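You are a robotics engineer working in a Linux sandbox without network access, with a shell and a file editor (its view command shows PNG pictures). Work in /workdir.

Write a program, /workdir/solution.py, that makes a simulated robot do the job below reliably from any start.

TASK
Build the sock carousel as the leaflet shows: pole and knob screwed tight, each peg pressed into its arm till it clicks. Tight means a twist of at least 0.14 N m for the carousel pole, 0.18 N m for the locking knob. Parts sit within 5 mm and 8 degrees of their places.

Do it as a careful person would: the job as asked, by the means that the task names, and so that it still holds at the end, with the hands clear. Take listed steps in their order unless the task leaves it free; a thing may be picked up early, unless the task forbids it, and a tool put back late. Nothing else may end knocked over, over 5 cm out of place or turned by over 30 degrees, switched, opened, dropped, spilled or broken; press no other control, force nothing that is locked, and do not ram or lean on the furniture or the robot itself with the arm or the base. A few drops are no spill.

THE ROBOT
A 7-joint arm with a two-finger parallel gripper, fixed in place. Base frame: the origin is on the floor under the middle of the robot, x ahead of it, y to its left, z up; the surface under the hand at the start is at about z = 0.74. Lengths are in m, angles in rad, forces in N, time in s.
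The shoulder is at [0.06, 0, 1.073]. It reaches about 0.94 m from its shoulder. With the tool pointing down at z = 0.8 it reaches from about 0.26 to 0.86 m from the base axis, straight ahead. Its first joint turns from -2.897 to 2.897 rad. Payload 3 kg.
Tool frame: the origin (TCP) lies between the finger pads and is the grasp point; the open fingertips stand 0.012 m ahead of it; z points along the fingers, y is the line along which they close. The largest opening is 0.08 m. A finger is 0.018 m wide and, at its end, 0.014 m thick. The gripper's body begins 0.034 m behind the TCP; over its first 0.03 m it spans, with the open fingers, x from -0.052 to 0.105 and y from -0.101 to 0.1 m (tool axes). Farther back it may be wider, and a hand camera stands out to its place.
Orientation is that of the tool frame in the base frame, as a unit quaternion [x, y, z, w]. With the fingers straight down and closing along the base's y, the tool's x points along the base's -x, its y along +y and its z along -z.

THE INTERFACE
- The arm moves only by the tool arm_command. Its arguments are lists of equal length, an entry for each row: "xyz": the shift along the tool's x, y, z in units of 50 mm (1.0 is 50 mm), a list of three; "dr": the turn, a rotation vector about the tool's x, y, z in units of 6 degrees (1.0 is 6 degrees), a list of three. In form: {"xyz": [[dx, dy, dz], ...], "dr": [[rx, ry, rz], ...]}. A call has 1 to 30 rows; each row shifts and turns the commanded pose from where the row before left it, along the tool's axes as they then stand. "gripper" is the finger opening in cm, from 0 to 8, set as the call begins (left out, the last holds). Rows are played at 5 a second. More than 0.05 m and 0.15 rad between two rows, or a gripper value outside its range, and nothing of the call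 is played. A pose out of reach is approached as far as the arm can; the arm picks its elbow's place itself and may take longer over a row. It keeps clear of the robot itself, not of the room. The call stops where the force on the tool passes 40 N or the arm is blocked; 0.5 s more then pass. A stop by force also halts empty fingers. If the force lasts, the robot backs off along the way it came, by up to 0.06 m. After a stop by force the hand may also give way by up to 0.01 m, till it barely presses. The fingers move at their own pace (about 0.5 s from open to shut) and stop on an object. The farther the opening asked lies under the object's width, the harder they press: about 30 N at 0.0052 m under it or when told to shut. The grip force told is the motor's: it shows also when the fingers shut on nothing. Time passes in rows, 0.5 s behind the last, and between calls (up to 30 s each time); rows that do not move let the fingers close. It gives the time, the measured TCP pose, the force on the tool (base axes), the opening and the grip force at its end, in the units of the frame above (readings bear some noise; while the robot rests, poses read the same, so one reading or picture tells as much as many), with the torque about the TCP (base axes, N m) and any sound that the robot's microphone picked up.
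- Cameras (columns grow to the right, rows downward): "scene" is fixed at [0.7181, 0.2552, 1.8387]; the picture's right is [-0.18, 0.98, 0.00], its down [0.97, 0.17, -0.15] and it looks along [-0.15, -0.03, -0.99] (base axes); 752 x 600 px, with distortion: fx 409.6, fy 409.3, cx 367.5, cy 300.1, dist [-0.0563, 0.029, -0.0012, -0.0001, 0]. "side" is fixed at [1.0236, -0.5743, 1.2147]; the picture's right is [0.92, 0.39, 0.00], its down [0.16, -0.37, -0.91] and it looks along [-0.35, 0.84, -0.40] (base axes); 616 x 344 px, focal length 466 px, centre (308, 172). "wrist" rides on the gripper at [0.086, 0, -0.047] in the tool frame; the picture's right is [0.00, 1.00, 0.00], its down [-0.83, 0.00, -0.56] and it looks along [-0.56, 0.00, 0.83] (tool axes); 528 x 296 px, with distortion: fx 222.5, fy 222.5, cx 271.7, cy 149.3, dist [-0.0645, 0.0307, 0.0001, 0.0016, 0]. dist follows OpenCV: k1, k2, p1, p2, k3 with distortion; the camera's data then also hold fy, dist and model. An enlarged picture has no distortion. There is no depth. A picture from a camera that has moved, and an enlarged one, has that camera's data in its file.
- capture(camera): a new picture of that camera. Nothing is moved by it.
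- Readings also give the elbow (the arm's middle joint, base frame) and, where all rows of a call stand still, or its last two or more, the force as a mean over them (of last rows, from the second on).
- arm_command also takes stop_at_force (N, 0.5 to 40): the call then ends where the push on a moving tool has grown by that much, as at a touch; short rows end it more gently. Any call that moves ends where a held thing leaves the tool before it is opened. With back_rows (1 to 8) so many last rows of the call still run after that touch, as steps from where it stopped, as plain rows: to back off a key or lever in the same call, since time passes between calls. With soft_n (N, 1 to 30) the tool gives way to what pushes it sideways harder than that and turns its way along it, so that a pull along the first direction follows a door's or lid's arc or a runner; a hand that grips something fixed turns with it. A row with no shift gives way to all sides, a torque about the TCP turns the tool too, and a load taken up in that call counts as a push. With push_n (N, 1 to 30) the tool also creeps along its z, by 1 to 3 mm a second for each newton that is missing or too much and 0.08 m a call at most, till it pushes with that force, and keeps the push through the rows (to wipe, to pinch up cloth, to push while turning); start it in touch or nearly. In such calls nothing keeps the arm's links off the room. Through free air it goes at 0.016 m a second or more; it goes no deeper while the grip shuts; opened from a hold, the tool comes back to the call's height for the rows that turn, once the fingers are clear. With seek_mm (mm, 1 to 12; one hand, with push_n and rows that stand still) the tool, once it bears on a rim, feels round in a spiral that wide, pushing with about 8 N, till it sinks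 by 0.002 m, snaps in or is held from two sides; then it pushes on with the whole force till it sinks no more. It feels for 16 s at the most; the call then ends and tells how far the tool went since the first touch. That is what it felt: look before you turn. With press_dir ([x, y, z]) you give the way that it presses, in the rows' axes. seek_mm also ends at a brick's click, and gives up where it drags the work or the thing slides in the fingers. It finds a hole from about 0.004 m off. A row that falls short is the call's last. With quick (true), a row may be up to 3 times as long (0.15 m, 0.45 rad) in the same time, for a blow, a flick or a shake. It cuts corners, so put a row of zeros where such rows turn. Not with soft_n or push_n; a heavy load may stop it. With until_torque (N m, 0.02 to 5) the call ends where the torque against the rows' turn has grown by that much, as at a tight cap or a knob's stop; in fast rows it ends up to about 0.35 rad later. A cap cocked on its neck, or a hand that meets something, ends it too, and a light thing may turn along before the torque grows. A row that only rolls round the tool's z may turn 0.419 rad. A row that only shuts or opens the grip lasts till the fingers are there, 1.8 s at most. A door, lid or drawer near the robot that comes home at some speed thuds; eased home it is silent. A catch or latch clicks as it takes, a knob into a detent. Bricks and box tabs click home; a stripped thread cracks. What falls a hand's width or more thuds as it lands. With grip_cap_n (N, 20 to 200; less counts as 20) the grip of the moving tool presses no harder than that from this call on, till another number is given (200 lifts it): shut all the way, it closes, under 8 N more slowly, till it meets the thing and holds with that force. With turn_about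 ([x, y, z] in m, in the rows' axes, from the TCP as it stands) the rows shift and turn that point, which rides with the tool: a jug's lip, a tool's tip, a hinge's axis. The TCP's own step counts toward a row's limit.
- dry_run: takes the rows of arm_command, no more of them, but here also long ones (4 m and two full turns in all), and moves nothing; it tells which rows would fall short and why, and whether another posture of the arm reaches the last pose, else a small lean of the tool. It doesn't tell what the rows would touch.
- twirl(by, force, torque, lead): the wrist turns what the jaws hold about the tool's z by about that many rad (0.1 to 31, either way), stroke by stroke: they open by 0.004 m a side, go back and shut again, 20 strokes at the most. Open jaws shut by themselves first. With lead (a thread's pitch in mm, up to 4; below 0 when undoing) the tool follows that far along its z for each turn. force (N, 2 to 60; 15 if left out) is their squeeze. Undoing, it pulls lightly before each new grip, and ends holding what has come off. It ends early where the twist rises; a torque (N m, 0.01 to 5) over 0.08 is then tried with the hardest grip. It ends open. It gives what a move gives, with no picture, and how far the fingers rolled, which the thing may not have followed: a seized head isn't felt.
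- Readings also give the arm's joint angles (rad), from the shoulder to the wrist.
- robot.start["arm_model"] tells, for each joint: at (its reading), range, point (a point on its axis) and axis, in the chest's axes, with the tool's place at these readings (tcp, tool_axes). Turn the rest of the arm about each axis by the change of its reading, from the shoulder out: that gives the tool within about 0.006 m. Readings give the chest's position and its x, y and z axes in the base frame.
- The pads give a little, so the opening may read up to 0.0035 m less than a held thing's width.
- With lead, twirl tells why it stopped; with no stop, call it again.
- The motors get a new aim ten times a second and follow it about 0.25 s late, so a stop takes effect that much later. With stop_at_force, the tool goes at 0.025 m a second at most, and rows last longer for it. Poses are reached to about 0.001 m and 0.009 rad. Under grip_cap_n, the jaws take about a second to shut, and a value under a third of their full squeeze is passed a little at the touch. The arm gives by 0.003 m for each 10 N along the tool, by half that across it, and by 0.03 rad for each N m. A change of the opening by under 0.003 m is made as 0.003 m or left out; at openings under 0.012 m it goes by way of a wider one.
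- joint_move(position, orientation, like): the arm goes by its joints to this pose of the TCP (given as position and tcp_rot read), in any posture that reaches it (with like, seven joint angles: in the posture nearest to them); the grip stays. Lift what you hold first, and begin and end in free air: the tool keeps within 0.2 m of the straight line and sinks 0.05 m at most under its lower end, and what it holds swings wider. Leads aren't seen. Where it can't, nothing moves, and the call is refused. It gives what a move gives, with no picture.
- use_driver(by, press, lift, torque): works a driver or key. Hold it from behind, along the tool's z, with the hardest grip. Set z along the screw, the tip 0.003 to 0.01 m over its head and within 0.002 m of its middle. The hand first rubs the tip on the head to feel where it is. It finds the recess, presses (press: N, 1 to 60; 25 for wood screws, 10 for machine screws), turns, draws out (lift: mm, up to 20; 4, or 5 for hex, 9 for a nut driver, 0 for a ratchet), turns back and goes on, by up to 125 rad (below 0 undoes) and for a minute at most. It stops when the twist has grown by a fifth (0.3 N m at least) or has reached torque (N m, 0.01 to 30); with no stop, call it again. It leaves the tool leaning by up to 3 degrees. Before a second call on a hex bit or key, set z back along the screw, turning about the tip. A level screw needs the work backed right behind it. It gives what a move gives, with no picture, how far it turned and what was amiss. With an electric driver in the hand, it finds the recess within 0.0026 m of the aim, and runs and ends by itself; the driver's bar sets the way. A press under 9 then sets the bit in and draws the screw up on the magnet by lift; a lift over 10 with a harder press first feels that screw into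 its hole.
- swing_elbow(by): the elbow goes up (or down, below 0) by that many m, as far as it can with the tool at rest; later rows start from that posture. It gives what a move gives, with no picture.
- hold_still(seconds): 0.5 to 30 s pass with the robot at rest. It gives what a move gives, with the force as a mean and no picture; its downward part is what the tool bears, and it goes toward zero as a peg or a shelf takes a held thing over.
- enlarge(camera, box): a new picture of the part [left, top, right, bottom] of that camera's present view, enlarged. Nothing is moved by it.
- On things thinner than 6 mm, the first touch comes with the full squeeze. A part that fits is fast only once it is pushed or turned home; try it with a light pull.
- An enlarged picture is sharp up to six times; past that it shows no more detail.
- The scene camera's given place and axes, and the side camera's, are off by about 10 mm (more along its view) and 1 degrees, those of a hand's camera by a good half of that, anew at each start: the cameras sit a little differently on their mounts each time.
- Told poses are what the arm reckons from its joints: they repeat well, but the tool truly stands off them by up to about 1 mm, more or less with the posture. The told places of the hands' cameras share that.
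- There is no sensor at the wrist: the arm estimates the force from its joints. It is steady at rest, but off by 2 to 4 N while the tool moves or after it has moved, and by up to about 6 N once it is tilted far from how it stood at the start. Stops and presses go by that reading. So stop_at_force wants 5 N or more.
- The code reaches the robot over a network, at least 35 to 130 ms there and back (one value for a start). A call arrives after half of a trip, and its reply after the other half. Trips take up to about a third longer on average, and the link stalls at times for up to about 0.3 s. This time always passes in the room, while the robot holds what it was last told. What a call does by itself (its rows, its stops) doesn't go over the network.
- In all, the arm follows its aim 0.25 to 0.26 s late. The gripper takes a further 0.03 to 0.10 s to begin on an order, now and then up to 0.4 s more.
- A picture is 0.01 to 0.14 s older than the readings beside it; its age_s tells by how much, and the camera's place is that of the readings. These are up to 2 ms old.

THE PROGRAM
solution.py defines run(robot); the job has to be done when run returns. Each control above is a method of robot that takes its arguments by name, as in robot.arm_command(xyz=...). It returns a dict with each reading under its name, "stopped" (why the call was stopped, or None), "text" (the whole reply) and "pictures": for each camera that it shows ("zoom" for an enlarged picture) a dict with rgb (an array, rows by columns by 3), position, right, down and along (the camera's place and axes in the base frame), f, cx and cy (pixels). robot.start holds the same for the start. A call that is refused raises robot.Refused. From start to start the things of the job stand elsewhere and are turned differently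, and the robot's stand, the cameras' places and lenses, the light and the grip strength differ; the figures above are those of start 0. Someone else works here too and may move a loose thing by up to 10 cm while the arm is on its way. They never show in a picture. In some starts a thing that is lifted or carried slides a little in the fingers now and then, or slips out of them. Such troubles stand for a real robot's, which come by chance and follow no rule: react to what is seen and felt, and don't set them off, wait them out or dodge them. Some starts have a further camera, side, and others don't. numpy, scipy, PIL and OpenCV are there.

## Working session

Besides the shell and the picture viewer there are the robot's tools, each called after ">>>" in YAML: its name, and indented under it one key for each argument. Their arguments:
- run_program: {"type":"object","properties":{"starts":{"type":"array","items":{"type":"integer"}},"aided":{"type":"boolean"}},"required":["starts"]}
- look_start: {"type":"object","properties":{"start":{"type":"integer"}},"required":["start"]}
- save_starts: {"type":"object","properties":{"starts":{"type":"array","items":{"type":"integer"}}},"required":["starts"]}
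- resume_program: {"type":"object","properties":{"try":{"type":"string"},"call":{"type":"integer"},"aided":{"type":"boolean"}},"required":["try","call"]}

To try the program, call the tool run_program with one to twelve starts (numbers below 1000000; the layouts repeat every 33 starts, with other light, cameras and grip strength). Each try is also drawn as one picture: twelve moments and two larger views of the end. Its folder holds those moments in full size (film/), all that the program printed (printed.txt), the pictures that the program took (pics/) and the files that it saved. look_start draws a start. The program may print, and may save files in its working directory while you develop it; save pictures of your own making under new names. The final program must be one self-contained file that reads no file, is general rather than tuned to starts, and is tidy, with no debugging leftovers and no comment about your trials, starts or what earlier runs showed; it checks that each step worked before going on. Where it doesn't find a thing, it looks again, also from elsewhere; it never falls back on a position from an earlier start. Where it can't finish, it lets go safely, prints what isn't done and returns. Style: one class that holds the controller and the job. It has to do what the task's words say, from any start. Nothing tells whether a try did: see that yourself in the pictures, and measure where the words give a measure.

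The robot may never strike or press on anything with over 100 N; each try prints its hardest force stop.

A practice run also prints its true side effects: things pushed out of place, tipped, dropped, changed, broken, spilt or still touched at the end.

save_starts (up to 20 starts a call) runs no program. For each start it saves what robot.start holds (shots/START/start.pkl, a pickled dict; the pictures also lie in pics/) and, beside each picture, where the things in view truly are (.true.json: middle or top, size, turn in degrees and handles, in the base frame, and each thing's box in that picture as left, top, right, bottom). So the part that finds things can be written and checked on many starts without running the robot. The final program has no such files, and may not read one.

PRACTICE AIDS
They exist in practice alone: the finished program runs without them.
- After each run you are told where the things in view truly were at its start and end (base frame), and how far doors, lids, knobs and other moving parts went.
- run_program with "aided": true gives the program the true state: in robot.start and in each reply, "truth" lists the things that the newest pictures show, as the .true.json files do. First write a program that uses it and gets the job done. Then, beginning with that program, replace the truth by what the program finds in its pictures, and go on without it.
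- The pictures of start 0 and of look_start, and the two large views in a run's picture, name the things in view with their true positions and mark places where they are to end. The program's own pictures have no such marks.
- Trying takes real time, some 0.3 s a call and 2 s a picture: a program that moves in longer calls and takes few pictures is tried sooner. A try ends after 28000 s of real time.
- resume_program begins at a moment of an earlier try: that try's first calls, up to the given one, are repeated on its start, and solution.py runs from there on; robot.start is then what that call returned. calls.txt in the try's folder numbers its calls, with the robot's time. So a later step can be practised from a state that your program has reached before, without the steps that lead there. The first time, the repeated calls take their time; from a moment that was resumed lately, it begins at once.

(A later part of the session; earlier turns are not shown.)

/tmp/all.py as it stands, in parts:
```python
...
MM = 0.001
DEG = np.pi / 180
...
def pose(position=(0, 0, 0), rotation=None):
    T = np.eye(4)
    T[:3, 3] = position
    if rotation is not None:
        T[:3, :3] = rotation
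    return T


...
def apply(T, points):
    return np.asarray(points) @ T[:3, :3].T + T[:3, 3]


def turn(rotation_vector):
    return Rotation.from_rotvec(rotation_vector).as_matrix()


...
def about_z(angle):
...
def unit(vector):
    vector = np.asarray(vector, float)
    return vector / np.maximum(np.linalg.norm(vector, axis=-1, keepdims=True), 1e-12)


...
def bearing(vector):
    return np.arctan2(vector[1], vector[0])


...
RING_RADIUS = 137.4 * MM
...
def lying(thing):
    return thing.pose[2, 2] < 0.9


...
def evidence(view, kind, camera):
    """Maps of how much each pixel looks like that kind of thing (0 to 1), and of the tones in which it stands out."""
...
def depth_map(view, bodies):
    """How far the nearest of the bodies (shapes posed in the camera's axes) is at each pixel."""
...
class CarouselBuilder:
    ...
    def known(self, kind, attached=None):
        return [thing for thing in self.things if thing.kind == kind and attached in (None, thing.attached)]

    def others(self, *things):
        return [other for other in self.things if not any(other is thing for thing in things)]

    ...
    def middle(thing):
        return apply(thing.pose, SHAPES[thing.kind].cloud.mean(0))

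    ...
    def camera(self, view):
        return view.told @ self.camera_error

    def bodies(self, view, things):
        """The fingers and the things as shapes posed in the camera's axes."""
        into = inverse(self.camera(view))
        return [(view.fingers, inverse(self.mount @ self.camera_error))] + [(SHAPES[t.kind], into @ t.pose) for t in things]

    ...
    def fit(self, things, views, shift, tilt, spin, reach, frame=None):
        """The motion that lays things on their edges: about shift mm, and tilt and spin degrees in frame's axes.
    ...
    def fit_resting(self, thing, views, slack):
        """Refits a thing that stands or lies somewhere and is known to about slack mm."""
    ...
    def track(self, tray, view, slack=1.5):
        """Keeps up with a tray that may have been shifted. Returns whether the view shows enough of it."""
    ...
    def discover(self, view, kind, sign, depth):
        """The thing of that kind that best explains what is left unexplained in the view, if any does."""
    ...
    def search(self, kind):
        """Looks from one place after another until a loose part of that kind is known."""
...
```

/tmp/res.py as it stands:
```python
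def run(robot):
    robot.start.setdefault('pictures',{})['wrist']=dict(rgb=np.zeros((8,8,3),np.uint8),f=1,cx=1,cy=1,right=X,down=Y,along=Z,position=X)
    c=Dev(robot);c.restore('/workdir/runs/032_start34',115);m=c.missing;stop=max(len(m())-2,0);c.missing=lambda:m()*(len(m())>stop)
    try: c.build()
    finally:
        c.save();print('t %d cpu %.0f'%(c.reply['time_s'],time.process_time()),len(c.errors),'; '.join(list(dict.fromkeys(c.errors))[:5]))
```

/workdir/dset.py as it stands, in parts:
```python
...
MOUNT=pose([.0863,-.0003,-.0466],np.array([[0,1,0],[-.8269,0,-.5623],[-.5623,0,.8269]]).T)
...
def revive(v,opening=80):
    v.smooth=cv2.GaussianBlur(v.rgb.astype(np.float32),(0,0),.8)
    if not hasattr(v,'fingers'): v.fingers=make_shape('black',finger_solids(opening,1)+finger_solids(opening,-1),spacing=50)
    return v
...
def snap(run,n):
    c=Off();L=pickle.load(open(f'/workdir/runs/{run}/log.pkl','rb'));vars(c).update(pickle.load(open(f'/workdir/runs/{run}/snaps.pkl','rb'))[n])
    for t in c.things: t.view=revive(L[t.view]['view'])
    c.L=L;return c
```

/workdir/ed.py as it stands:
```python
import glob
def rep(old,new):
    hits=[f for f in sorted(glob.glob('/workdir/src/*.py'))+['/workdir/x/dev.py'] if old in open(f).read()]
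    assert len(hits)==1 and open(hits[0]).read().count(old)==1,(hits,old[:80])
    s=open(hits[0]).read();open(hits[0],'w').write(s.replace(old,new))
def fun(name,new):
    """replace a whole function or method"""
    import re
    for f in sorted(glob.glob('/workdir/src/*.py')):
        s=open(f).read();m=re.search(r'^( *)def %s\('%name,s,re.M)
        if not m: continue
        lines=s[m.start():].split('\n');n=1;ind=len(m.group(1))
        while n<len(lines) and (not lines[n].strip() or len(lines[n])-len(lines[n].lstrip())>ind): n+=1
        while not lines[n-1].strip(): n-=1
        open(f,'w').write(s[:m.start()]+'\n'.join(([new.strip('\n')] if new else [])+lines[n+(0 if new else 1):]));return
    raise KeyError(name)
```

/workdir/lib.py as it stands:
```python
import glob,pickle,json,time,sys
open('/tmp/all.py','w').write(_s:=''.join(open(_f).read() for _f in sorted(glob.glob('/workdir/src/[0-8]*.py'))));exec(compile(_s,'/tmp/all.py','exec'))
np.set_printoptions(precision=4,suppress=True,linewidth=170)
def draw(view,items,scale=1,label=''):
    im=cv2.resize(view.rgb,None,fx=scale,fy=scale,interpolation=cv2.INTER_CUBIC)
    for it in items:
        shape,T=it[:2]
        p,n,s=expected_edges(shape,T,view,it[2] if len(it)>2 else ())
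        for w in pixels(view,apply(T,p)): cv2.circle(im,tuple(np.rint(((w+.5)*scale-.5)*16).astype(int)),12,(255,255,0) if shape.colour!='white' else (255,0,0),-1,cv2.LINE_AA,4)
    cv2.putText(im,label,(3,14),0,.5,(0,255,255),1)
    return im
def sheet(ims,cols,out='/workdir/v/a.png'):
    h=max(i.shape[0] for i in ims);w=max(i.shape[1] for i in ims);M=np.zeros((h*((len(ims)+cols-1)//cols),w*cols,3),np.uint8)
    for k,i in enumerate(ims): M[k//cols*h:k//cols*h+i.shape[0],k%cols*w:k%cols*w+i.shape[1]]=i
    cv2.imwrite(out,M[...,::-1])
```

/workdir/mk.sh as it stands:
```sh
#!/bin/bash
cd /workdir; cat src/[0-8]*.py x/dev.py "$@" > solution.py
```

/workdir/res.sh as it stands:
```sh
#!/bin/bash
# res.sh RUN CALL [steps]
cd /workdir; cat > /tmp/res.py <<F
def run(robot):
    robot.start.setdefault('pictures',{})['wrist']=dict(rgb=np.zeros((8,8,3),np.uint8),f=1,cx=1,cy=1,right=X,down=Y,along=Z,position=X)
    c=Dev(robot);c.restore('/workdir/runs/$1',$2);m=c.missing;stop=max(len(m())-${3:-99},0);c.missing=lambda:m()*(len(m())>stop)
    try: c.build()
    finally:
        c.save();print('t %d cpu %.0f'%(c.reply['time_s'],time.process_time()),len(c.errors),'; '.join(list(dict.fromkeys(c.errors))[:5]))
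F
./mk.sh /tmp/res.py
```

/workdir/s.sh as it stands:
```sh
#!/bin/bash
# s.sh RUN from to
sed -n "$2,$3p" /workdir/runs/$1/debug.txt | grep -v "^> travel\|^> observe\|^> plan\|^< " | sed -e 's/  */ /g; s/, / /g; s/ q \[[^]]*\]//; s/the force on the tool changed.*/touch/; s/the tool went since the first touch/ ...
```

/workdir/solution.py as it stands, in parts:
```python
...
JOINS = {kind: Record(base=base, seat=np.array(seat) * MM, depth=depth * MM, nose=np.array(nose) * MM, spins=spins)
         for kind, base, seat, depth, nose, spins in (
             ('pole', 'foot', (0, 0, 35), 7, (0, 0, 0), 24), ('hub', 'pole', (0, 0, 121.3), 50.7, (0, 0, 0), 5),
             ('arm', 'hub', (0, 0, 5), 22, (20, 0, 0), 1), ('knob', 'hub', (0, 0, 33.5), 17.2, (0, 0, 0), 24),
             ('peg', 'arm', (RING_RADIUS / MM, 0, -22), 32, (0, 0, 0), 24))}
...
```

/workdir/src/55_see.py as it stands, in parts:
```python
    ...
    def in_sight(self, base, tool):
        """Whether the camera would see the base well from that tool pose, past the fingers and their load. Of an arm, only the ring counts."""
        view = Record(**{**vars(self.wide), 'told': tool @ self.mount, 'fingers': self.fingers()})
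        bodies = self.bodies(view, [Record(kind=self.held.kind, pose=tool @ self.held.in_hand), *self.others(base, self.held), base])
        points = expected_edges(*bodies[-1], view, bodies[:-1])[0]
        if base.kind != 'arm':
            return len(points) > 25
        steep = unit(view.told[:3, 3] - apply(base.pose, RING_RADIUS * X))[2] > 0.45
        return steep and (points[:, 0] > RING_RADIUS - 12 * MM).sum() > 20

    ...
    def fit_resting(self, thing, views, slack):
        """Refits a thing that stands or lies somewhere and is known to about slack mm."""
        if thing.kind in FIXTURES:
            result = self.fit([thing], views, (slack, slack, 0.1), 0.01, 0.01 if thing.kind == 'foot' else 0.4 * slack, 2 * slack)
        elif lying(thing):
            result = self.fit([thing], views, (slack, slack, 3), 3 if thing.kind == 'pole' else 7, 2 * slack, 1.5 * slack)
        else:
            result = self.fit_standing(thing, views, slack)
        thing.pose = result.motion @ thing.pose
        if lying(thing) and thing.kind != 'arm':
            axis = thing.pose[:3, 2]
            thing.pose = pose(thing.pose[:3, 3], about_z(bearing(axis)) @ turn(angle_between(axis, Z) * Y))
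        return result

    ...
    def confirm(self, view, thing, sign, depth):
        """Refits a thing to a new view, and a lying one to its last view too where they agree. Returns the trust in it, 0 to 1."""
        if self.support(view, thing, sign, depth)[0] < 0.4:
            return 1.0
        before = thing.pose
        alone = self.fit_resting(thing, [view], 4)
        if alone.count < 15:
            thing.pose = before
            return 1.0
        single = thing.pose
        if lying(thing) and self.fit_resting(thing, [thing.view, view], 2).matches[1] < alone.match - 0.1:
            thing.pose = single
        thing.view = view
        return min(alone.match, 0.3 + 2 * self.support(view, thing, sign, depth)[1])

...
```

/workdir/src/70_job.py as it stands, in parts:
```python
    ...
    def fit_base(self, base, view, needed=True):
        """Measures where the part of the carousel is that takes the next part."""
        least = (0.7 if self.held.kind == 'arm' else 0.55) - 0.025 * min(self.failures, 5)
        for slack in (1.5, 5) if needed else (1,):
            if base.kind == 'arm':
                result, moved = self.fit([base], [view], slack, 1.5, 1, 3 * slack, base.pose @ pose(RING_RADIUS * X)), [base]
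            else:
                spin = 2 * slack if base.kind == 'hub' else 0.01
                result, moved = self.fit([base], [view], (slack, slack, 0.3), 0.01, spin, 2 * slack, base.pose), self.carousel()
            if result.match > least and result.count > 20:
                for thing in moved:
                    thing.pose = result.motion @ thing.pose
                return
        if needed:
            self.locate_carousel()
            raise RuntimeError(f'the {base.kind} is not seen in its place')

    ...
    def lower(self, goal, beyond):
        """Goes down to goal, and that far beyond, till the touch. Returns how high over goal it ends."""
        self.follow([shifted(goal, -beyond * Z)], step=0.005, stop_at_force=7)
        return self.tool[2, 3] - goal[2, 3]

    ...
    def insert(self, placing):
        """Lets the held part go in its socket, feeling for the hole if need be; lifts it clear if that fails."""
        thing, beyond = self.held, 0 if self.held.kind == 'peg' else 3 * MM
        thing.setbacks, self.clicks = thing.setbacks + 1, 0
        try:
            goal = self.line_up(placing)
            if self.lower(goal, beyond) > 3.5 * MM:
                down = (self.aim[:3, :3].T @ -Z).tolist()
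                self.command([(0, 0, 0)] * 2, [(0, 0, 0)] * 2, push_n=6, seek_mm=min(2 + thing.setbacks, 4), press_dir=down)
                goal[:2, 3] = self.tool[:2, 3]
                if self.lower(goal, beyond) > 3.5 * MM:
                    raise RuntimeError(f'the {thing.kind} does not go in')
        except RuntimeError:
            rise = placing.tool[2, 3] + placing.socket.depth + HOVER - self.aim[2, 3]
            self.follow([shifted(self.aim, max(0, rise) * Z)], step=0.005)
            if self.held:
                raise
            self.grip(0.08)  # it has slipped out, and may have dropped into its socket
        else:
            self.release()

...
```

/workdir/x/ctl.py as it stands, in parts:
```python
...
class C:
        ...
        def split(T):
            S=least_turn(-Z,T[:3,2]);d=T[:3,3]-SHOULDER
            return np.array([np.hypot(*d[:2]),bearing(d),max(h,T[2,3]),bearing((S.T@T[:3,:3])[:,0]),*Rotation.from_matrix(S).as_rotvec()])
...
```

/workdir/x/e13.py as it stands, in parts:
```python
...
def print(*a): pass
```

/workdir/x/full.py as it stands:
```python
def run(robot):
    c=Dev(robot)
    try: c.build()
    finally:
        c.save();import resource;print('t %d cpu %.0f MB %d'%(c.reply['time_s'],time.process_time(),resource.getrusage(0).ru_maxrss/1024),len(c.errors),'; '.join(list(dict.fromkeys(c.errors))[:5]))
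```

```bash
cd /workdir && cat > /tmp/st.py <<'E'
import glob,re,numpy as np,collections
tab=collections.defaultdict(list)
for f in sorted(glob.glob('runs/0[23]*/debug.txt')):
    if int(f.split('/')[1][:3])<26: continue
    L=open(f).read().split('\n');last=None;k=None
    for i,l in enumerate(L):
        if l.startswith('  plan ') and 'in_hand' in l: last=l
        if l.startswith('> insert') and last and last.startswith('  plan peg'):
            h=np.array(re.search(r'in_hand \[(.*?)\]',last).group(1).split(),float)
            ang=np.degrees(np.arctan2(-h[0],h[2]))
            seg=[]
            for x in L[i+1:i+60]:
                if x.startswith(('> release','!','@')): break
                seg.append(x)
            seek=any('went since' in x for x in seg);blind=any(x.startswith('> view_from') for x in seg)
            tab[int(round(ang/8))*8].append((seek,blind,f.split('/')[1]+':%d'%i));last=None
for a in sorted(tab): print(a,len(tab[a]),'blind',sum(b for s,b,_ in tab[a]),'seek',[n for s,b,n in tab[a] if s])
E
python3 /tmp/st.py; grep -n "def make_grasps" -A48 src/47_hand.py; grep -n "SITES" -B1 -A10 src/47_hand.py | head -30;  grep -n "def awkwardness" -A8 src/47_hand.py
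```

```text
-88 1 blind 1 seek []
-80 6 blind 6 seek []
-72 13 blind 13 seek []
-64 4 blind 4 seek []
-56 17 blind 17 seek ['035_start49:741']
-48 20 blind 20 seek ['036_start75:1011']
-40 38 blind 1 seek ['029_start37:985', '029_start46:786', '032_start34:817', '032_start44:749', '035_start52:690', '036_start79:977']
-32 4 blind 0 seek []
-16 4 blind 0 seek []
0 107 blind 1 seek []
16 7 blind 0 seek []
48 4 blind 4 seek []
56 31 blind 31 seek ['036_start82:837', '036_start82:976']
64 22 blind 19 seek ['028_start16:737']
72 5 blind 2 seek []
84:def make_grasps(kind, T, rough):
85-    """Tool poses that close on a part at pose T, with the part's width, its pose once gripped, and a cost."""
86-    leans = (0, -10, 10) if rough else (0, -6, 6, -12, 12) if abs(T[2, 2]) < 0.9 or kind == 'arm' else (0,)
87-    slants = np.arange(-67.5, 68, 7.5) if abs(T[2, 2]) < 0.9 else np.arange(-90, 91, 15)
88-    backs = [(back, 0) for back in (0, 3, 6, 8.5, 10)]  # how far the TCP stays back along the fingers, and how far up
89-    backs = np.array(backs + [(0, 6), (0, 10), (6, 5)] * rough)[:, ::-1 if kind == 'peg' and T[2, 2] > 0.9 else 1]
90-    middle, tools, rows = apply(T, SHAPES[kind].cloud.mean(0)), [], []
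91-    askew = rough and kind == 'peg'
92-    pinches = (rough_pinches if askew else square_pinches)(kind, T)
93-    for (point, azimuth, width, cost), flip, lean in itertools.product(pinches, (0, np.pi), leans):
94-        leaning = turn(lean * DEG * heading(azimuth))
95-        twist = np.zeros(3) if askew else squaring(kind, T, leaning @ heading(azimuth + np.pi / 2))
96-        gripped = pose(point, turn(twist)) @ pose(-point) @ T
97-        cost += 8 * np.linalg.norm((point - middle)[:2]) + 3 * np.linalg.norm(twist)
98-        fan = np.tile(pose(point), (len(slants), len(backs), 1, 1))
99-        fan[..., :3, :3] = (leaning @ facing_down(azimuth + flip) @ turn(np.outer(slants * DEG, Y)))[:, None]
100-        fan[..., :3, 3] += (backs[:, 1:] * Z - backs[:, :1] * fan[..., :3, 2]) * MM
101-        tools.append(fan.reshape(-1, 4, 4))
102-        rows += [(width, gripped, cost + 0.004 * back ** 2) for back in backs.sum(1)] * len(slants)
103-    widths, gripped, costs = map(np.array, zip(*rows))
104-    return Record(tools=np.vstack(tools), widths=widths, gripped=gripped, costs=costs, rough=rough)
105-
106-
107-def awkwardness(tools, most_lean=0.35):
108-    """A cost for tool poses that slant or whose jaws are not level. Infinite if unfit or plainly out of reach."""
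109-    slant, lean = np.arccos(np.clip(-tools[:, 2, 2], -1, 1)), np.abs(tools[:, 2, 1])
110-    wrist = tools[:, :3, 3] - 0.207 * tools[:, :3, 2] - SHOULDER
111-    along = (wrist * tools[:, :3, 2]).sum(1)
112-    stretch = np.hypot(along, np.linalg.norm(wrist - along[:, None] * tools[:, :3, 2], axis=1) - 0.088)
113-    cost = 0.5 * slant ** 2 + 6 * np.maximum(slant - 60 * DEG, 0) + (lean / most_lean) ** 2
114-    return np.where((slant < 95 * DEG) & (lean < most_lean) & (stretch < 0.72), cost, np.inf)
115-
116-
117-def tightness(gap):
118-    return 0.15 * max(0, 5 - gap / MM)
13-# Where parts are gripped: the point and the width in mm, and a cost.
14:SITES = {
15-    'pole': [((0, 0, 152), 12, 0), ((0, 0, 95), 22, 0.2), ((0, 0, 80), 22, 0.1), ((0, 0, 62), 22, 0.1),
16-             ((0, 0, 45), 22, 0.4), ((0, 0, 28), 22, 0.8), ((0, 0, 137), 12, 0.6)],
17-    'hub': [((0, 0, 35), 24, 0), ((0, 0, 17), 64, 0.8)],
18-    'arm': [((50, 0, 14), 7, 0), ((70, 0, 11), 7, 0.7), ((95, 0, 9), 7, 1.2)],
19-    'arm on its side': [((36, 0, 11), 22, 0), ((137, 0, 5), 10, 0.3)],
20-    'knob': [((0, 0, 19), 38, 0), ((0, 0, 1), 60.6, 2.0)],
21-    'peg': [((0, 0, 52), 22, 0), ((0, 0, 37), 15.2, 1.0), ((0, 0, 24), 11, 1.2), ((0, 0, 10), 9, 1.6)],
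22-}
23-
24-
--
57-    along = bearing(T[:3, 2] if level and kind != 'arm' else T[:3, 0])
58:    sites = SITES['arm on its side' if kind == 'arm' and abs(T[2, 1]) > 0.7 else kind]
59-    return [(apply(T, np.array(site) * MM), along + skew * DEG, width * MM, cost)
60-            for site, width, cost in sites for skew in range(0, 180, 180 if level or kind == 'arm' else 15)]
61-
62-
63-def squaring(kind, T, jaws):
64-    """The turn, as a rotation vector, by which jaws that close along a direction square up a part at pose T."""
65-    own = jaws @ T[:3, :3]
66-    across = T[:3, :3] @ (own * ((np.abs(own) == np.abs(own).max()) if kind == 'arm' else (1, 1, 0)))
67-    return unit(np.cross(across, jaws)) * angle_between(across, jaws)
68-
--
74-    pinches = [(point, along + (90 + skew) * DEG, 60 * MM, 1.3 + 0.05 * abs(skew)) for skew in (0, 7, -7)]
75:    for (site, _, cost), skew in itertools.product(SITES[kind], (15, -15, 30, -30, 45, -45)):
76-        point, azimuth = apply(T, np.array(site) * MM), along + skew * DEG
77-        across = (cloud - point) @ about_z(azimuth)
107:def awkwardness(tools, most_lean=0.35):
108-    """A cost for tool poses that slant or whose jaws are not level. Infinite if unfit or plainly out of reach."""
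109-    slant, lean = np.arccos(np.clip(-tools[:, 2, 2], -1, 1)), np.abs(tools[:, 2, 1])
110-    wrist = tools[:, :3, 3] - 0.207 * tools[:, :3, 2] - SHOULDER
111-    along = (wrist * tools[:, :3, 2]).sum(1)
112-    stretch = np.hypot(along, np.linalg.norm(wrist - along[:, None] * tools[:, :3, 2], axis=1) - 0.088)
113-    cost = 0.5 * slant ** 2 + 6 * np.maximum(slant - 60 * DEG, 0) + (lean / most_lean) ** 2
114-    return np.where((slant < 95 * DEG) & (lean < most_lean) & (stretch < 0.72), cost, np.inf)
115-
```

```bash
cd /workdir && cat dset.py | head -60; cat lv.py; grep -n "^@" runs/036_start82/debug.txt | sed -n 8,22p; ./s.sh 036_start82 815 833 | cut -c1-150; ./s.sh 036_start84 750 775 | cut -c1-150
```

```text
from lib import *
def load(s):
    d=pickle.load(open(f'/workdir/data/{s}.pkl','rb'))
    for e in d:
        v=make_view(e['pic']);e['view']=v
        e['cam']=v.told if e['name'].startswith('scene') else v.told@d[-1]['fix']
    return d
def get(d,name):
    r=[e for e in d if e['name']==name];return r[0] if r else None
def truth(d):
    th={}
    for e in d:
        for t in e['truth'] or []: th[(t['name'],tuple(t['centre']))]=t
    return list(th.values())
def alltruth(s):
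    import ortho
    th={}
    for t in ortho.things(s)+truth(load(s)): th[(t['name'],tuple(np.round(t['centre'],2)))]=t
    return list(th.values())
MOUNT=pose([.0863,-.0003,-.0466],np.array([[0,1,0],[-.8269,0,-.5623],[-.5623,0,.8269]]).T)
class Off(CarouselBuilder):
    def __init__(self,err=np.eye(4)):
        self.fallen=set();self.things=[];self.sockets=[];self.held=None;self.failures=0;self.tray_home=None;self.early_tries=5;self.aim=pose((.5,.3,1.1),facing_down(np.pi));self.wide=Record(f=222.5,centre=np.array([271.,149]),size=np.array([528,296]));self.camera_error=err;self.mount=MOUNT
def revive(v,opening=80):
    v.smooth=cv2.GaussianBlur(v.rgb.astype(np.float32),(0,0),.8)
    if not hasattr(v,'fingers'): v.fingers=make_shape('black',finger_solids(opening,1)+finger_solids(opening,-1),spacing=50)
    return v
CENTRE={'arm':(.083,0,.011),'pole':(0,0,.086),'peg':(0,0,.03),'hub':(0,0,.02),'knob':(0,0,.016),'foot':(0,0,.021),'leaflet':(0,0,.133),'arm tray':(0,0,.006),'peg tray':(0,0,.027)}
NAMES={'arm':'carousel arm','pole':'carousel pole','peg':'swivel peg','hub':'slotted hub','knob':'locking knob','foot':'weighted carousel foot','leaflet':'leaflet','arm tray':'arm tray','peg tray':'peg tray'}
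def compare(kind,T,th):
    c=apply(T,CENTRE[kind]);cand=[t for t in th if NAMES[kind] in t['name']]
    if not cand: return 'notruth',0
    t=min(cand,key=lambda t:np.linalg.norm(c-t['centre']));d=(c-t['centre'])/MM
    tilt=np.arccos(T[2,2])/DEG;s='%s d%s'%(kind,np.round(d).astype(int).tolist())
    if kind in('arm','leaflet','arm tray','peg tray'): s+=' y%.0f'%wrapped(bearing(T[:3,0])/DEG-t['yaw'],180 if kind=='arm tray' else 360)
    if kind in('peg','pole'): s+=' t%.0f/%d'%(tilt,t['tilt'])
    return s,np.linalg.norm(d)
def fixtures(c,th):
    for k in FIXTURES:
        for t in th:
            if NAMES[k] in t['name']:
                T=pose(t['centre'][:2]+[TABLE],about_z(t['yaw']*DEG));c.things.append(Record(kind=k,pose=T,attached=False,view=None,failures=0));break
def snap(run,n):
    c=Off();L=pickle.load(open(f'/workdir/runs/{run}/log.pkl','rb'));vars(c).update(pickle.load(open(f'/workdir/runs/{run}/snaps.pkl','rb'))[n])
    for t in c.things: t.view=revive(L[t.view]['view'])
    c.L=L;return c
from dset import *
# usage: lv.py RUN n n RUN n ...  -> views with their fits ('12r' = raw)
ims=[]
for a in sys.argv[1:]:
    if '_' in a: L=pickle.load(open(f'runs/{a}/log.pkl','rb'));continue
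    n=int(a.rstrip('r'));v=revive(L[n]['view']);last={}
    for k,T,m in v.fits: last[(k,tuple(np.round(apply(T,SHAPES[k].cloud.mean(0))/.03)))]=(k,T,m)
    ims.append(draw(v,[] if 'r' in a else [(SHAPES[k],T) for k,T,m in last.values()],1,f'{n}'))
sheet(ims,min(len(ims),3 if len(ims)!=4 else 2),__import__("os").environ.get("O","/workdir/v/a.png"))
417:@ 196 advance arm 0
459:@ 217 advance knob 0
500:@ 237 advance knob 0
539:@ 259 advance peg 0
584:@ 279 advance peg 0
606:@ 289 advance peg 0
650:@ 309 advance peg 0
674:@ 321 advance peg 0
791:@ 363 advance peg 0
814:@ 374 advance peg 0
868:@ 399 advance peg 0
891:@ 410 advance peg 0
1002:@ 453 advance peg 1
1034:@ 470 advance peg 2
1127:@ 513 advance peg 0
> attach peg
> pick peg
 plan peg [795. 115. 759.] c2.9 slant 23 lean -6 w22 o36 2 in_hand [-47.6 0. 30.9]
 .375 950.1 [ 441.1 335.8 1116.1] F [-0.5 -0.8 0.0] Mz -0.07 o 0.0361
 .376 951.0 [ 441.1 335.8 1116.1] F [-0.5 -0.9 0.0] Mz -0.08 o 0.0361 out of reach approached as far as the arm can: row 1
 .377 955.0 [805.7 100.2 827.4] F [-0.6 -0.6 2.2] Mz -0.16 o 0.0361
look 84
 fit peg tray [84] match [0.93] n 195 [-1.3 3.3 0. ] [-0. -0. -0.2 -0. ] at [684.1 177. 739.9] tilt 0.0
 fit peg [84] match [0.78] n 55 [-1.6 -0.8 2.6] [-3.4 -3.5 2.7 -0.7] at [765.2 138.9 757.5] tilt 84.0
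 fit peg [76 84] match [0.52 0.85] n 90 [ 0.7 -0.4 -1.2] [-4.9 -5.7 -1.1 -3.8] at [766.9 138.5 751.5] tilt 76.5
 fit peg [84] match [0.98] n 42 [0.6 1. 0.4] [ 0.1 1.2 -0.1 -9.7] at [676. 106.9 748.7] tilt 81.8
 fit peg [10 84] match [0.83 0.94] n 67 [-0.3 0.2 -0.1] [ 0.4 0.2 -0.3 -3.3] at [675.9 107.1 748.8] tilt 82.1
 plan peg [794. 114. 760.] c1.0 slant 15 lean 0 w22 o36 2 in_hand [-45.7 0. 27.8]
 .379 959.9 [804.9 103.5 826.6] F [1.0 -0.2 0.9] Mz -0.13 o 0.0361
 .347 830.9 [ 528.2 118.5 1117.1] F [-3.2 1.6 1.9] Mz 0.1 o 0.0361
 .348 834.3 [748.3 -19.9 822.8] F [-1.0 0.3 1.1] Mz 0.02 o 0.0361
look 76
 fit peg tray [76] match [0.97] n 375 [-0.5 -1.4 -0. ] [-0. 0. 0.2 0. ] at [ 746.9 -105.9 740. ] tilt 0.0
 fit peg [76] match [0.3] n 47 [-6.2 4.4 1.2] [ -5.8 5.3 2.8 -12.3] at [766.7 30.4 749.3] tilt 74.4
 fit peg [25 76] match [0. 0.3] n 46 [-0.1 0.1 0.3] [-0.6 1.9 0.7 -6.2] at [765.9 30.6 748.7] tilt 73.1
 fit peg [76] match [0.98] n 44 [ 0.2 -2.8 0.6] [-1.4 -3.2 -0.7 -4.7] at [744. -75.9 749. ] tilt 82.4
 fit peg [66 76] match [0.47 0.98] n 66 [ 1.3 0.9 -2. ] [-1.1 -3.7 -2.1 -8.4] at [746.1 -73.8 744.5] tilt 78.6
 found peg [742.1 0.7 753.9] tilt 83 merit 1.82
 plan peg [742. 1. 754.] c2.3 slant 16 lean 6 w22 o36 2 in_hand [-48.4 -0. 27.6]
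 .350 841.7 [731.9 -12.5 824.6] F [-1.0 1.1 -0.1] Mz 0.01 o 0.0361
 .351 844.7 [731.5 -12.1 762.7] F [-1.9 0.9 0.6] Mz 0.03 o 0.0361
 .352 845.6 [731.4 -12.1 763. ] F [-2.7 0.3 0.0] Mz 0.01 o 0.0205
 .353 848.6 [732.2 -12.2 823.5] F [-1.3 1.1 -0.3] Mz -0.13 o 0.0205
> insert
> view_from 0.17
 .354 852.8 [597.1 -90.4 966.8] F [-2.8 -0.4 -0.9] Mz -0.06 o 0.0209
look 77
 fit arm [77] match [0.9] n 123 [-0.6 -0.2 -0.2] [ 0.2 -0.6 0.4 0. ] at [575.6 136.4 895.2] tilt 0.9
```

```bash
cd /workdir && ./mk.sh x/full.py && cat > /tmp/t.py <<'E'
from dset import *
for n,look,at in ((374,84,(795,115,759)),(410,95,(697,242,755))):
    c=snap('036_start82',n);e=c.L[look];v=revive(e['view'])
    c.things=[Record(kind=k,pose=T,attached=False,misses=[],view=v) for k,T in e['things']]
    c.track(c.known('peg tray')[0],v)
    t=min(c.known('peg'),key=lambda t:np.linalg.norm(c.middle(t)*1e3-at));T0=t.pose
    def show(name,r): print(name,'m %.2f n %d'%(r.match,r.count),np.round(t.pose[:3,3]*1e3,1),np.round(c.middle(t)*1e3,1),'tilt %.1f bear %.1f'%(np.arccos(t.pose[2,2])/DEG,bearing(t.pose[:3,2])/DEG))
    print('start tilt',np.arccos(T0[2,2])/DEG,bearing(T0[:3,2])/DEG)
    r=c.fit_resting(t,[v],4);show('single',r);T1=t.pose
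    r=c.fit_resting(t,[v],4);show('again',r)
    head=apply(T1,.05*Z)
    for yaw in (-15,0,15):
        for tilt in (82,92):
            R=about_z(bearing(T1[:3,2])+yaw*DEG)@turn(tilt*DEG*Y);t.pose=pose(head-.05*R[:,2],R)
            r=c.fit_resting(t,[v],3);show('yaw %d tilt %d'%(yaw,tilt),r)
    c.things=c.others(t)
    d=c.discover(v,'peg',evidence(v,'peg',c.camera(v)),depth_map(v,c.bodies(v,c.things)))
    if d: t=d;print('disc',d.merit,np.round(c.middle(t)*1e3,1),np.arccos(t.pose[2,2])/DEG,bearing(t.pose[:3,2])/DEG)
E
OMP_NUM_THREADS=1 PYTHONPATH=$PYTHONPATH:. python3 /tmp/t.py; OMP_NUM_THREADS=1 python3 lv.py 036_start82 84 95
```

```text
start tilt 88.84725210648358 -43.38994591130111
single m 0.78 n 55 [765.2 138.9 757.5] [793.5 114.3 761.5] tilt 84.0 bear -40.7
again m 0.79 n 58 [765.8 139.  756.8] [793.8 114.2 761.5] tilt 82.8 bear -41.3
yaw -15 tilt 82 m 0.75 n 55 [770.1 142.9 758. ] [795.1 115.  762.1] tilt 83.7 bear -47.9
yaw -15 tilt 92 m 0.68 n 60 [769.2 143.3 763.9] [794.6 115.4 763.1] tilt 91.1 bear -47.6
yaw 0 tilt 82 m 0.82 n 57 [765.8 139.  756.5] [793.8 114.2 761.4] tilt 82.5 bear -41.3
yaw 0 tilt 92 m 0.74 n 57 [765.4 139.4 759.9] [793.6 114.4 762.1] tilt 86.6 bear -41.3
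yaw 15 tilt 82 m 0.67 n 60 [761.5 134.  759.8] [792.7 112.9 762.2] tilt 86.3 bear -33.8
yaw 15 tilt 92 m 0.61 n 64 [760.4 132.1 765.2] [792.6 112.4 763.6] tilt 92.5 bear -31.3
disc 1.6886171469369105 [793.3 114.7 758.8] 74.52218469617105 -41.40482239225932
start tilt 81.94433436123273 -60.06572565345399
single m 0.76 n 55 [683.2 274.5 744.9] [691.1 238.7 753.5] tilt 76.8 bear -77.3
again m 0.98 n 61 [693.1 276.7 748.8] [693.5 239.3 754.3] tilt 81.7 bear -89.2
yaw -15 tilt 82 m 0.98 n 60 [693.1 276.5 749.1] [693.6 239.1 754.5] tilt 81.8 bear -89.1
yaw -15 tilt 92 m 0.98 n 66 [693.6 276.5 749.2] [693.7 239.1 754.5] tilt 81.9 bear -89.7
yaw 0 tilt 82 m 1.00 n 65 [693.2 276.6 749. ] [693.6 239.2 754.4] tilt 81.8 bear -89.3
yaw 0 tilt 92 m 1.00 n 65 [693.3 276.6 749.1] [693.6 239.2 754.4] tilt 81.9 bear -89.4
yaw 15 tilt 82 m 0.52 n 52 [672.1 271.7 749.3] [688.4 238.1 754.4] tilt 82.3 bear -64.0
yaw 15 tilt 92 m 0.41 n 58 [673.2 272.8 755.9] [688.7 238.4 755.9] tilt 90.0 bear -65.6
disc 1.8108492787193489 [693.3 239.5 754.2] 81.87576885416298 -89.13985563142118
```

```bash
cd /workdir && cat > /tmp/e.py <<'E'
from ed import *
rep('''        single = thing.pose
        if lying(thing) and self.fit_resting(thing, [thing.view, view], 2).matches[1] < alone.match - 0.1:
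            thing.pose = single
''','''        if lying(thing):
            if 0.55 < alone.match < 0.9:  # it may have rolled farther than one fit reaches
                alone = self.fit_resting(thing, [view], 4)
            single = thing.pose
            if np.any(self.fit_resting(thing, [thing.view, view], 2).matches < (0.65, alone.match - 0.1)):
                thing.pose = single
''')
rep("RING_RADIUS * X))[2] > 0.45","RING_RADIUS * X))[2] > 0.6")
rep("self.fit([base], [view], slack, 1.5, 1, 3 * slack, base.pose @ pose(RING_RADIUS * X)), [base]",
    "self.fit([base], [view], (slack, slack, slack / 2), 1, 1, 3 * slack, base.pose @ pose(RING_RADIUS * X)), [base]")
rep('''                goal[:2, 3] = self.tool[:2, 3]
                if self.lower(goal, beyond) > 3.5 * MM:
''','''                strayed, goal[:2, 3] = np.linalg.norm((self.tool - goal)[:2, 3]) > 4.5 * MM, self.tool[:2, 3]
                if strayed or self.lower(goal, beyond) > 3.5 * MM:
''')
E
PYTHONPATH=$PYTHONPATH:. python3 /tmp/e.py; ./mk.sh x/full.py; cat > /tmp/t.py <<'E'
from dset import *
# elevation of the ring as seen from the camera for peg grasps
for ang in (-88,-72,-56,-48,-40,-32,-16,0,16,48):
    d=np.array([-np.sin(ang*DEG),0,np.cos(ang*DEG)])  # head->tip in tool
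    ring=d*(.052+.015);cam=MOUNT[:3,3]
    print(ang,round(unit(cam-ring)@-d,2))
E
OMP_NUM_THREADS=1 PYTHONPATH=$PYTHONPATH:. python3 /tmp/t.py; ./s.sh 036_start79 977 996 | cut -c1-140; ./s.sh 036_start75 1011 1032 | cut -c1-140
```

```text
-88 -0.33
-72 -0.01
-56 0.24
-48 0.35
-40 0.44
-32 0.53
-16 0.68
0 0.8
16 0.89
48 0.99
> insert
 .436 1151.8 [302.5 500.8 993.2] F [-0.5 -0.3 1.0] Mz -0.11 o 0.0207
 .437 1153.1 [301.4 501.4 974. ] F [1.2 -0.8 2.3] Mz -0.12 o 0.0207
look 91
 fit peg [91] match [0.98] n 53 [ 0.4 -0.7 -0.3] [-0.1 -0.1 -1.7 2.6] at [299. 501.6 917.2] tilt 1.5
 fit arm [91] match [0.84] n 139 [ 1.3 1.2 -0.9] [-0.9 -0.3 -0.2 0. ] at [339.5 630.3 895.1] tilt 1.5
 .439 1154.2 [301.2 500.1 966.6] F [1.6 -1.0 1.4] Mz -0.06 o 0.0207
look 92
 fit peg [92] match [0.98] n 53 [ 0.6 -0.7 -0.3] [-0. -0.2 -2.1 3. ] at [298. 500.6 909.7] tilt 0.6
 fit arm [92] match [0.95] n 138 [-0.1 0.2 -0.2] [-0.2 0. -0.1 0. ] at [339.9 630.3 894.9] tilt 1.6
 .441 1155.2 [300.8 499.6 961.1] F [0.6 -1.3 2.5] Mz -0.15 o 0.0207
 .442 1156.0 [300.9 499.6 961.3] F [0.6 -1.3 2.6] Mz -0.14 o 0.0207
 .443 1156.8 [300.2 500.5 962.4] F [1.0 -1.2 1.5] Mz -0.21 o 0.0207
 .444 1157.5 [300.4 500.6 962.3] F [1.0 -1.0 1.5] Mz -0.24 o 0.0207
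 .445 1158.8 [300.8 500.1 957.1] F [0.1 -0.1 4.2] Mz -0.1 o 0.0207 stopped in row 3: touch
 .446 1167.9 [300.5 501.5 919.6] F [-0.9 -0.2 2.3] Mz -0.09 o 0.0207 went: [-0.0002 0.0013 -0.0371] stopped in row 2: it sank and bears agai
 .447 1168.9 [300.5 501. 926.8] F [-0.6 -0.2 0.0] Mz -0.2 o 0.0207
> release
> insert
> view_from 0.17
 .446 1149.9 [321.7 530.6 994.2] F [2.3 2.1 1.3] Mz -0.22 o 0.0205
look 95
 fit arm [95] match [0.89] n 132 [-0.6 0.2 -0.3] [ 0.2 -0.5 0.2 0. ] at [387.2 581.4 895.1] tilt 1.0
 .448 1153.2 [313.4 467.5 993.6] F [2.2 3.9 -0.5] Mz 0.5 o 0.0205
 .449 1154.6 [313.6 467.3 973.9] F [3.1 2.2 -2.1] Mz 0.32 o 0.0205
look 96
 fit peg [96] match [0.83] n 60 [-0.3 0.7 -0.1] [-0.3 0.9 0.8 3.4] at [307.1 468.7 918.4] tilt 1.2
 fit arm [96] match [0.91] n 137 [-0.6 0.2 -0.7] [-1.2 0.1 -0. 0. ] at [387.8 581.8 894.7] tilt 1.5
 .451 1155.6 [314. 468. 966.3] F [3.6 2.6 -1.3] Mz 0.41 o 0.0205
look 97
 fit peg [97] match [0.85] n 55 [-0.2 0.6 -0. ] [ -0.3 1.3 1.3 -39.2] at [308. 469.9 910.7] tilt 0.6
 fit arm [97] match [0.88] n 136 [ 0.1 -0. 0.2] [-0.1 0.1 -0. -0. ] at [387.8 581.7 895. ] tilt 1.6
 .453 1156.5 [314. 467.7 960.7] F [1.4 4.4 -0.4] Mz 0.49 o 0.0205
 .454 1157.7 [314. 467.4 956.5] F [0.5 1.5 2.7] Mz 0.21 o 0.0205 stopped in row 3: touch
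 .455 1174.2 [320.6 466.5 950.7] F [2.1 5.3 1.6] Mz 0.43 o 0.0205 went: [0.0067 -0.0011 -0.0057] stopped in row 2: it sank and bears again o
 .456 1175.4 [321.2 466.2 949.6] F [5.1 4.5 0.1] Mz 0.34 o 0.0208 stopped in row 3: touch
 .457 1177.8 [320.4 466.4 992.9] F [1.2 4.3 -1.0] Mz 0.39 o 0.0208
```

```bash
cd /workdir && ./res.sh 036_start69 37 1 && python3 - <<'E'
s=open('/workdir/solution.py').read()
s=s.replace("m=c.missing;stop","c.known('pole')[0].socket=Record(kind='pole',base=c.known('foot')[0],seat=pose(JOINS['pole'].seat),depth=JOINS['pole'].depth,spins=24,cost=0);m=c.missing;stop")
open('/workdir/solution.py','w').write(s)
E
```

```text
(no output)
```

>>> resume_program:
  try: "036_start69"
  call: 37

```text
start 69: the program ran to its end; ended at 416 s after 101 calls; force stops 0; side effects: none; picture: runs/037_start69/film.png
truly, at the start (base frame, m): weighted carousel foot middle [0.442, 0.372, 0.761], turned 133.0 degrees; slotted hub middle [0.669, 0.248, 0.764], turned -50.0 degrees; carousel arm middle [0.212, 0.47, 0.755], turned -33.0 degrees; carousel arm middle [0.242, 0.517, 0.755], turned -33.0 degrees; carousel arm middle [0.273, 0.563, 0.755], turned -33.0 degrees; carousel arm middle [0.304, 0.61, 0.755], turned -33.0 degrees; carousel arm middle [0.334, 0.657, 0.755], turned -33.0 degrees; carousel pole middle [0.743, 0.141, 0.759], turned 96.0 degrees; locking knob middle [0.631, 0.138, 0.76], turned -50.0 degrees; swivel peg middle [0.491, 0.164, 0.777], turned -50.0 degrees; swivel peg middle [0.524, 0.126, 0.777], turned -50.0 degrees; swivel peg middle [0.685, 0.178, 0.752], turned 118.0 degrees; swivel peg middle [0.63, 0.063, 0.752], turned 122.0 degrees; swivel peg middle [0.665, 0.057, 0.753], turned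 154.0 degrees; green arm tray middle [0.273, 0.563, 0.746], turned -33.0 degrees; green peg tray middle [0.636, 0.155, 0.767], turned -50.0 degrees
truly, at the end (base frame, m): weighted carousel foot middle [0.442, 0.372, 0.761], turned 133.0 degrees; slotted hub middle [0.665, 0.251, 0.764], turned -49.0 degrees; carousel arm middle [0.212, 0.47, 0.755], turned -33.0 degrees; carousel arm middle [0.242, 0.517, 0.755], turned -33.0 degrees; carousel arm middle [0.273, 0.563, 0.755], turned -33.0 degrees; carousel arm middle [0.304, 0.61, 0.755], turned -33.0 degrees; carousel arm middle [0.334, 0.657, 0.755], turned -33.0 degrees; carousel pole middle [0.442, 0.372, 0.856], turned 149.0 degrees; locking knob middle [0.628, 0.14, 0.76], turned -49.0 degrees; swivel peg middle [0.488, 0.164, 0.777], turned -49.0 degrees; swivel peg middle [0.521, 0.127, 0.777], turned -49.0 degrees; swivel peg middle [0.682, 0.181, 0.752], turned 118.0 degrees; swivel peg middle [0.628, 0.066, 0.752], turned 121.0 degrees; swivel peg middle [0.663, 0.059, 0.753], turned 155.0 degrees; green peg tray middle [0.633, 0.157, 0.767], turned -49.0 degrees; leaflet middle [0.843, 0.408, 0.873], turned -59.0 degrees
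The carousel is built.
t 416 cpu 153 2 twirl@111: the pole is not seen on the carousel; twirl@116: the pole is not seen on the carousel
```

```bash
cd /workdir && ./mk.sh x/full.py && python3 -c "import ast;ast.parse(open('solution.py').read())" && df -h . | tail -1
```

```text
/dev/vda        252G  7.0G   75G   9% /
```

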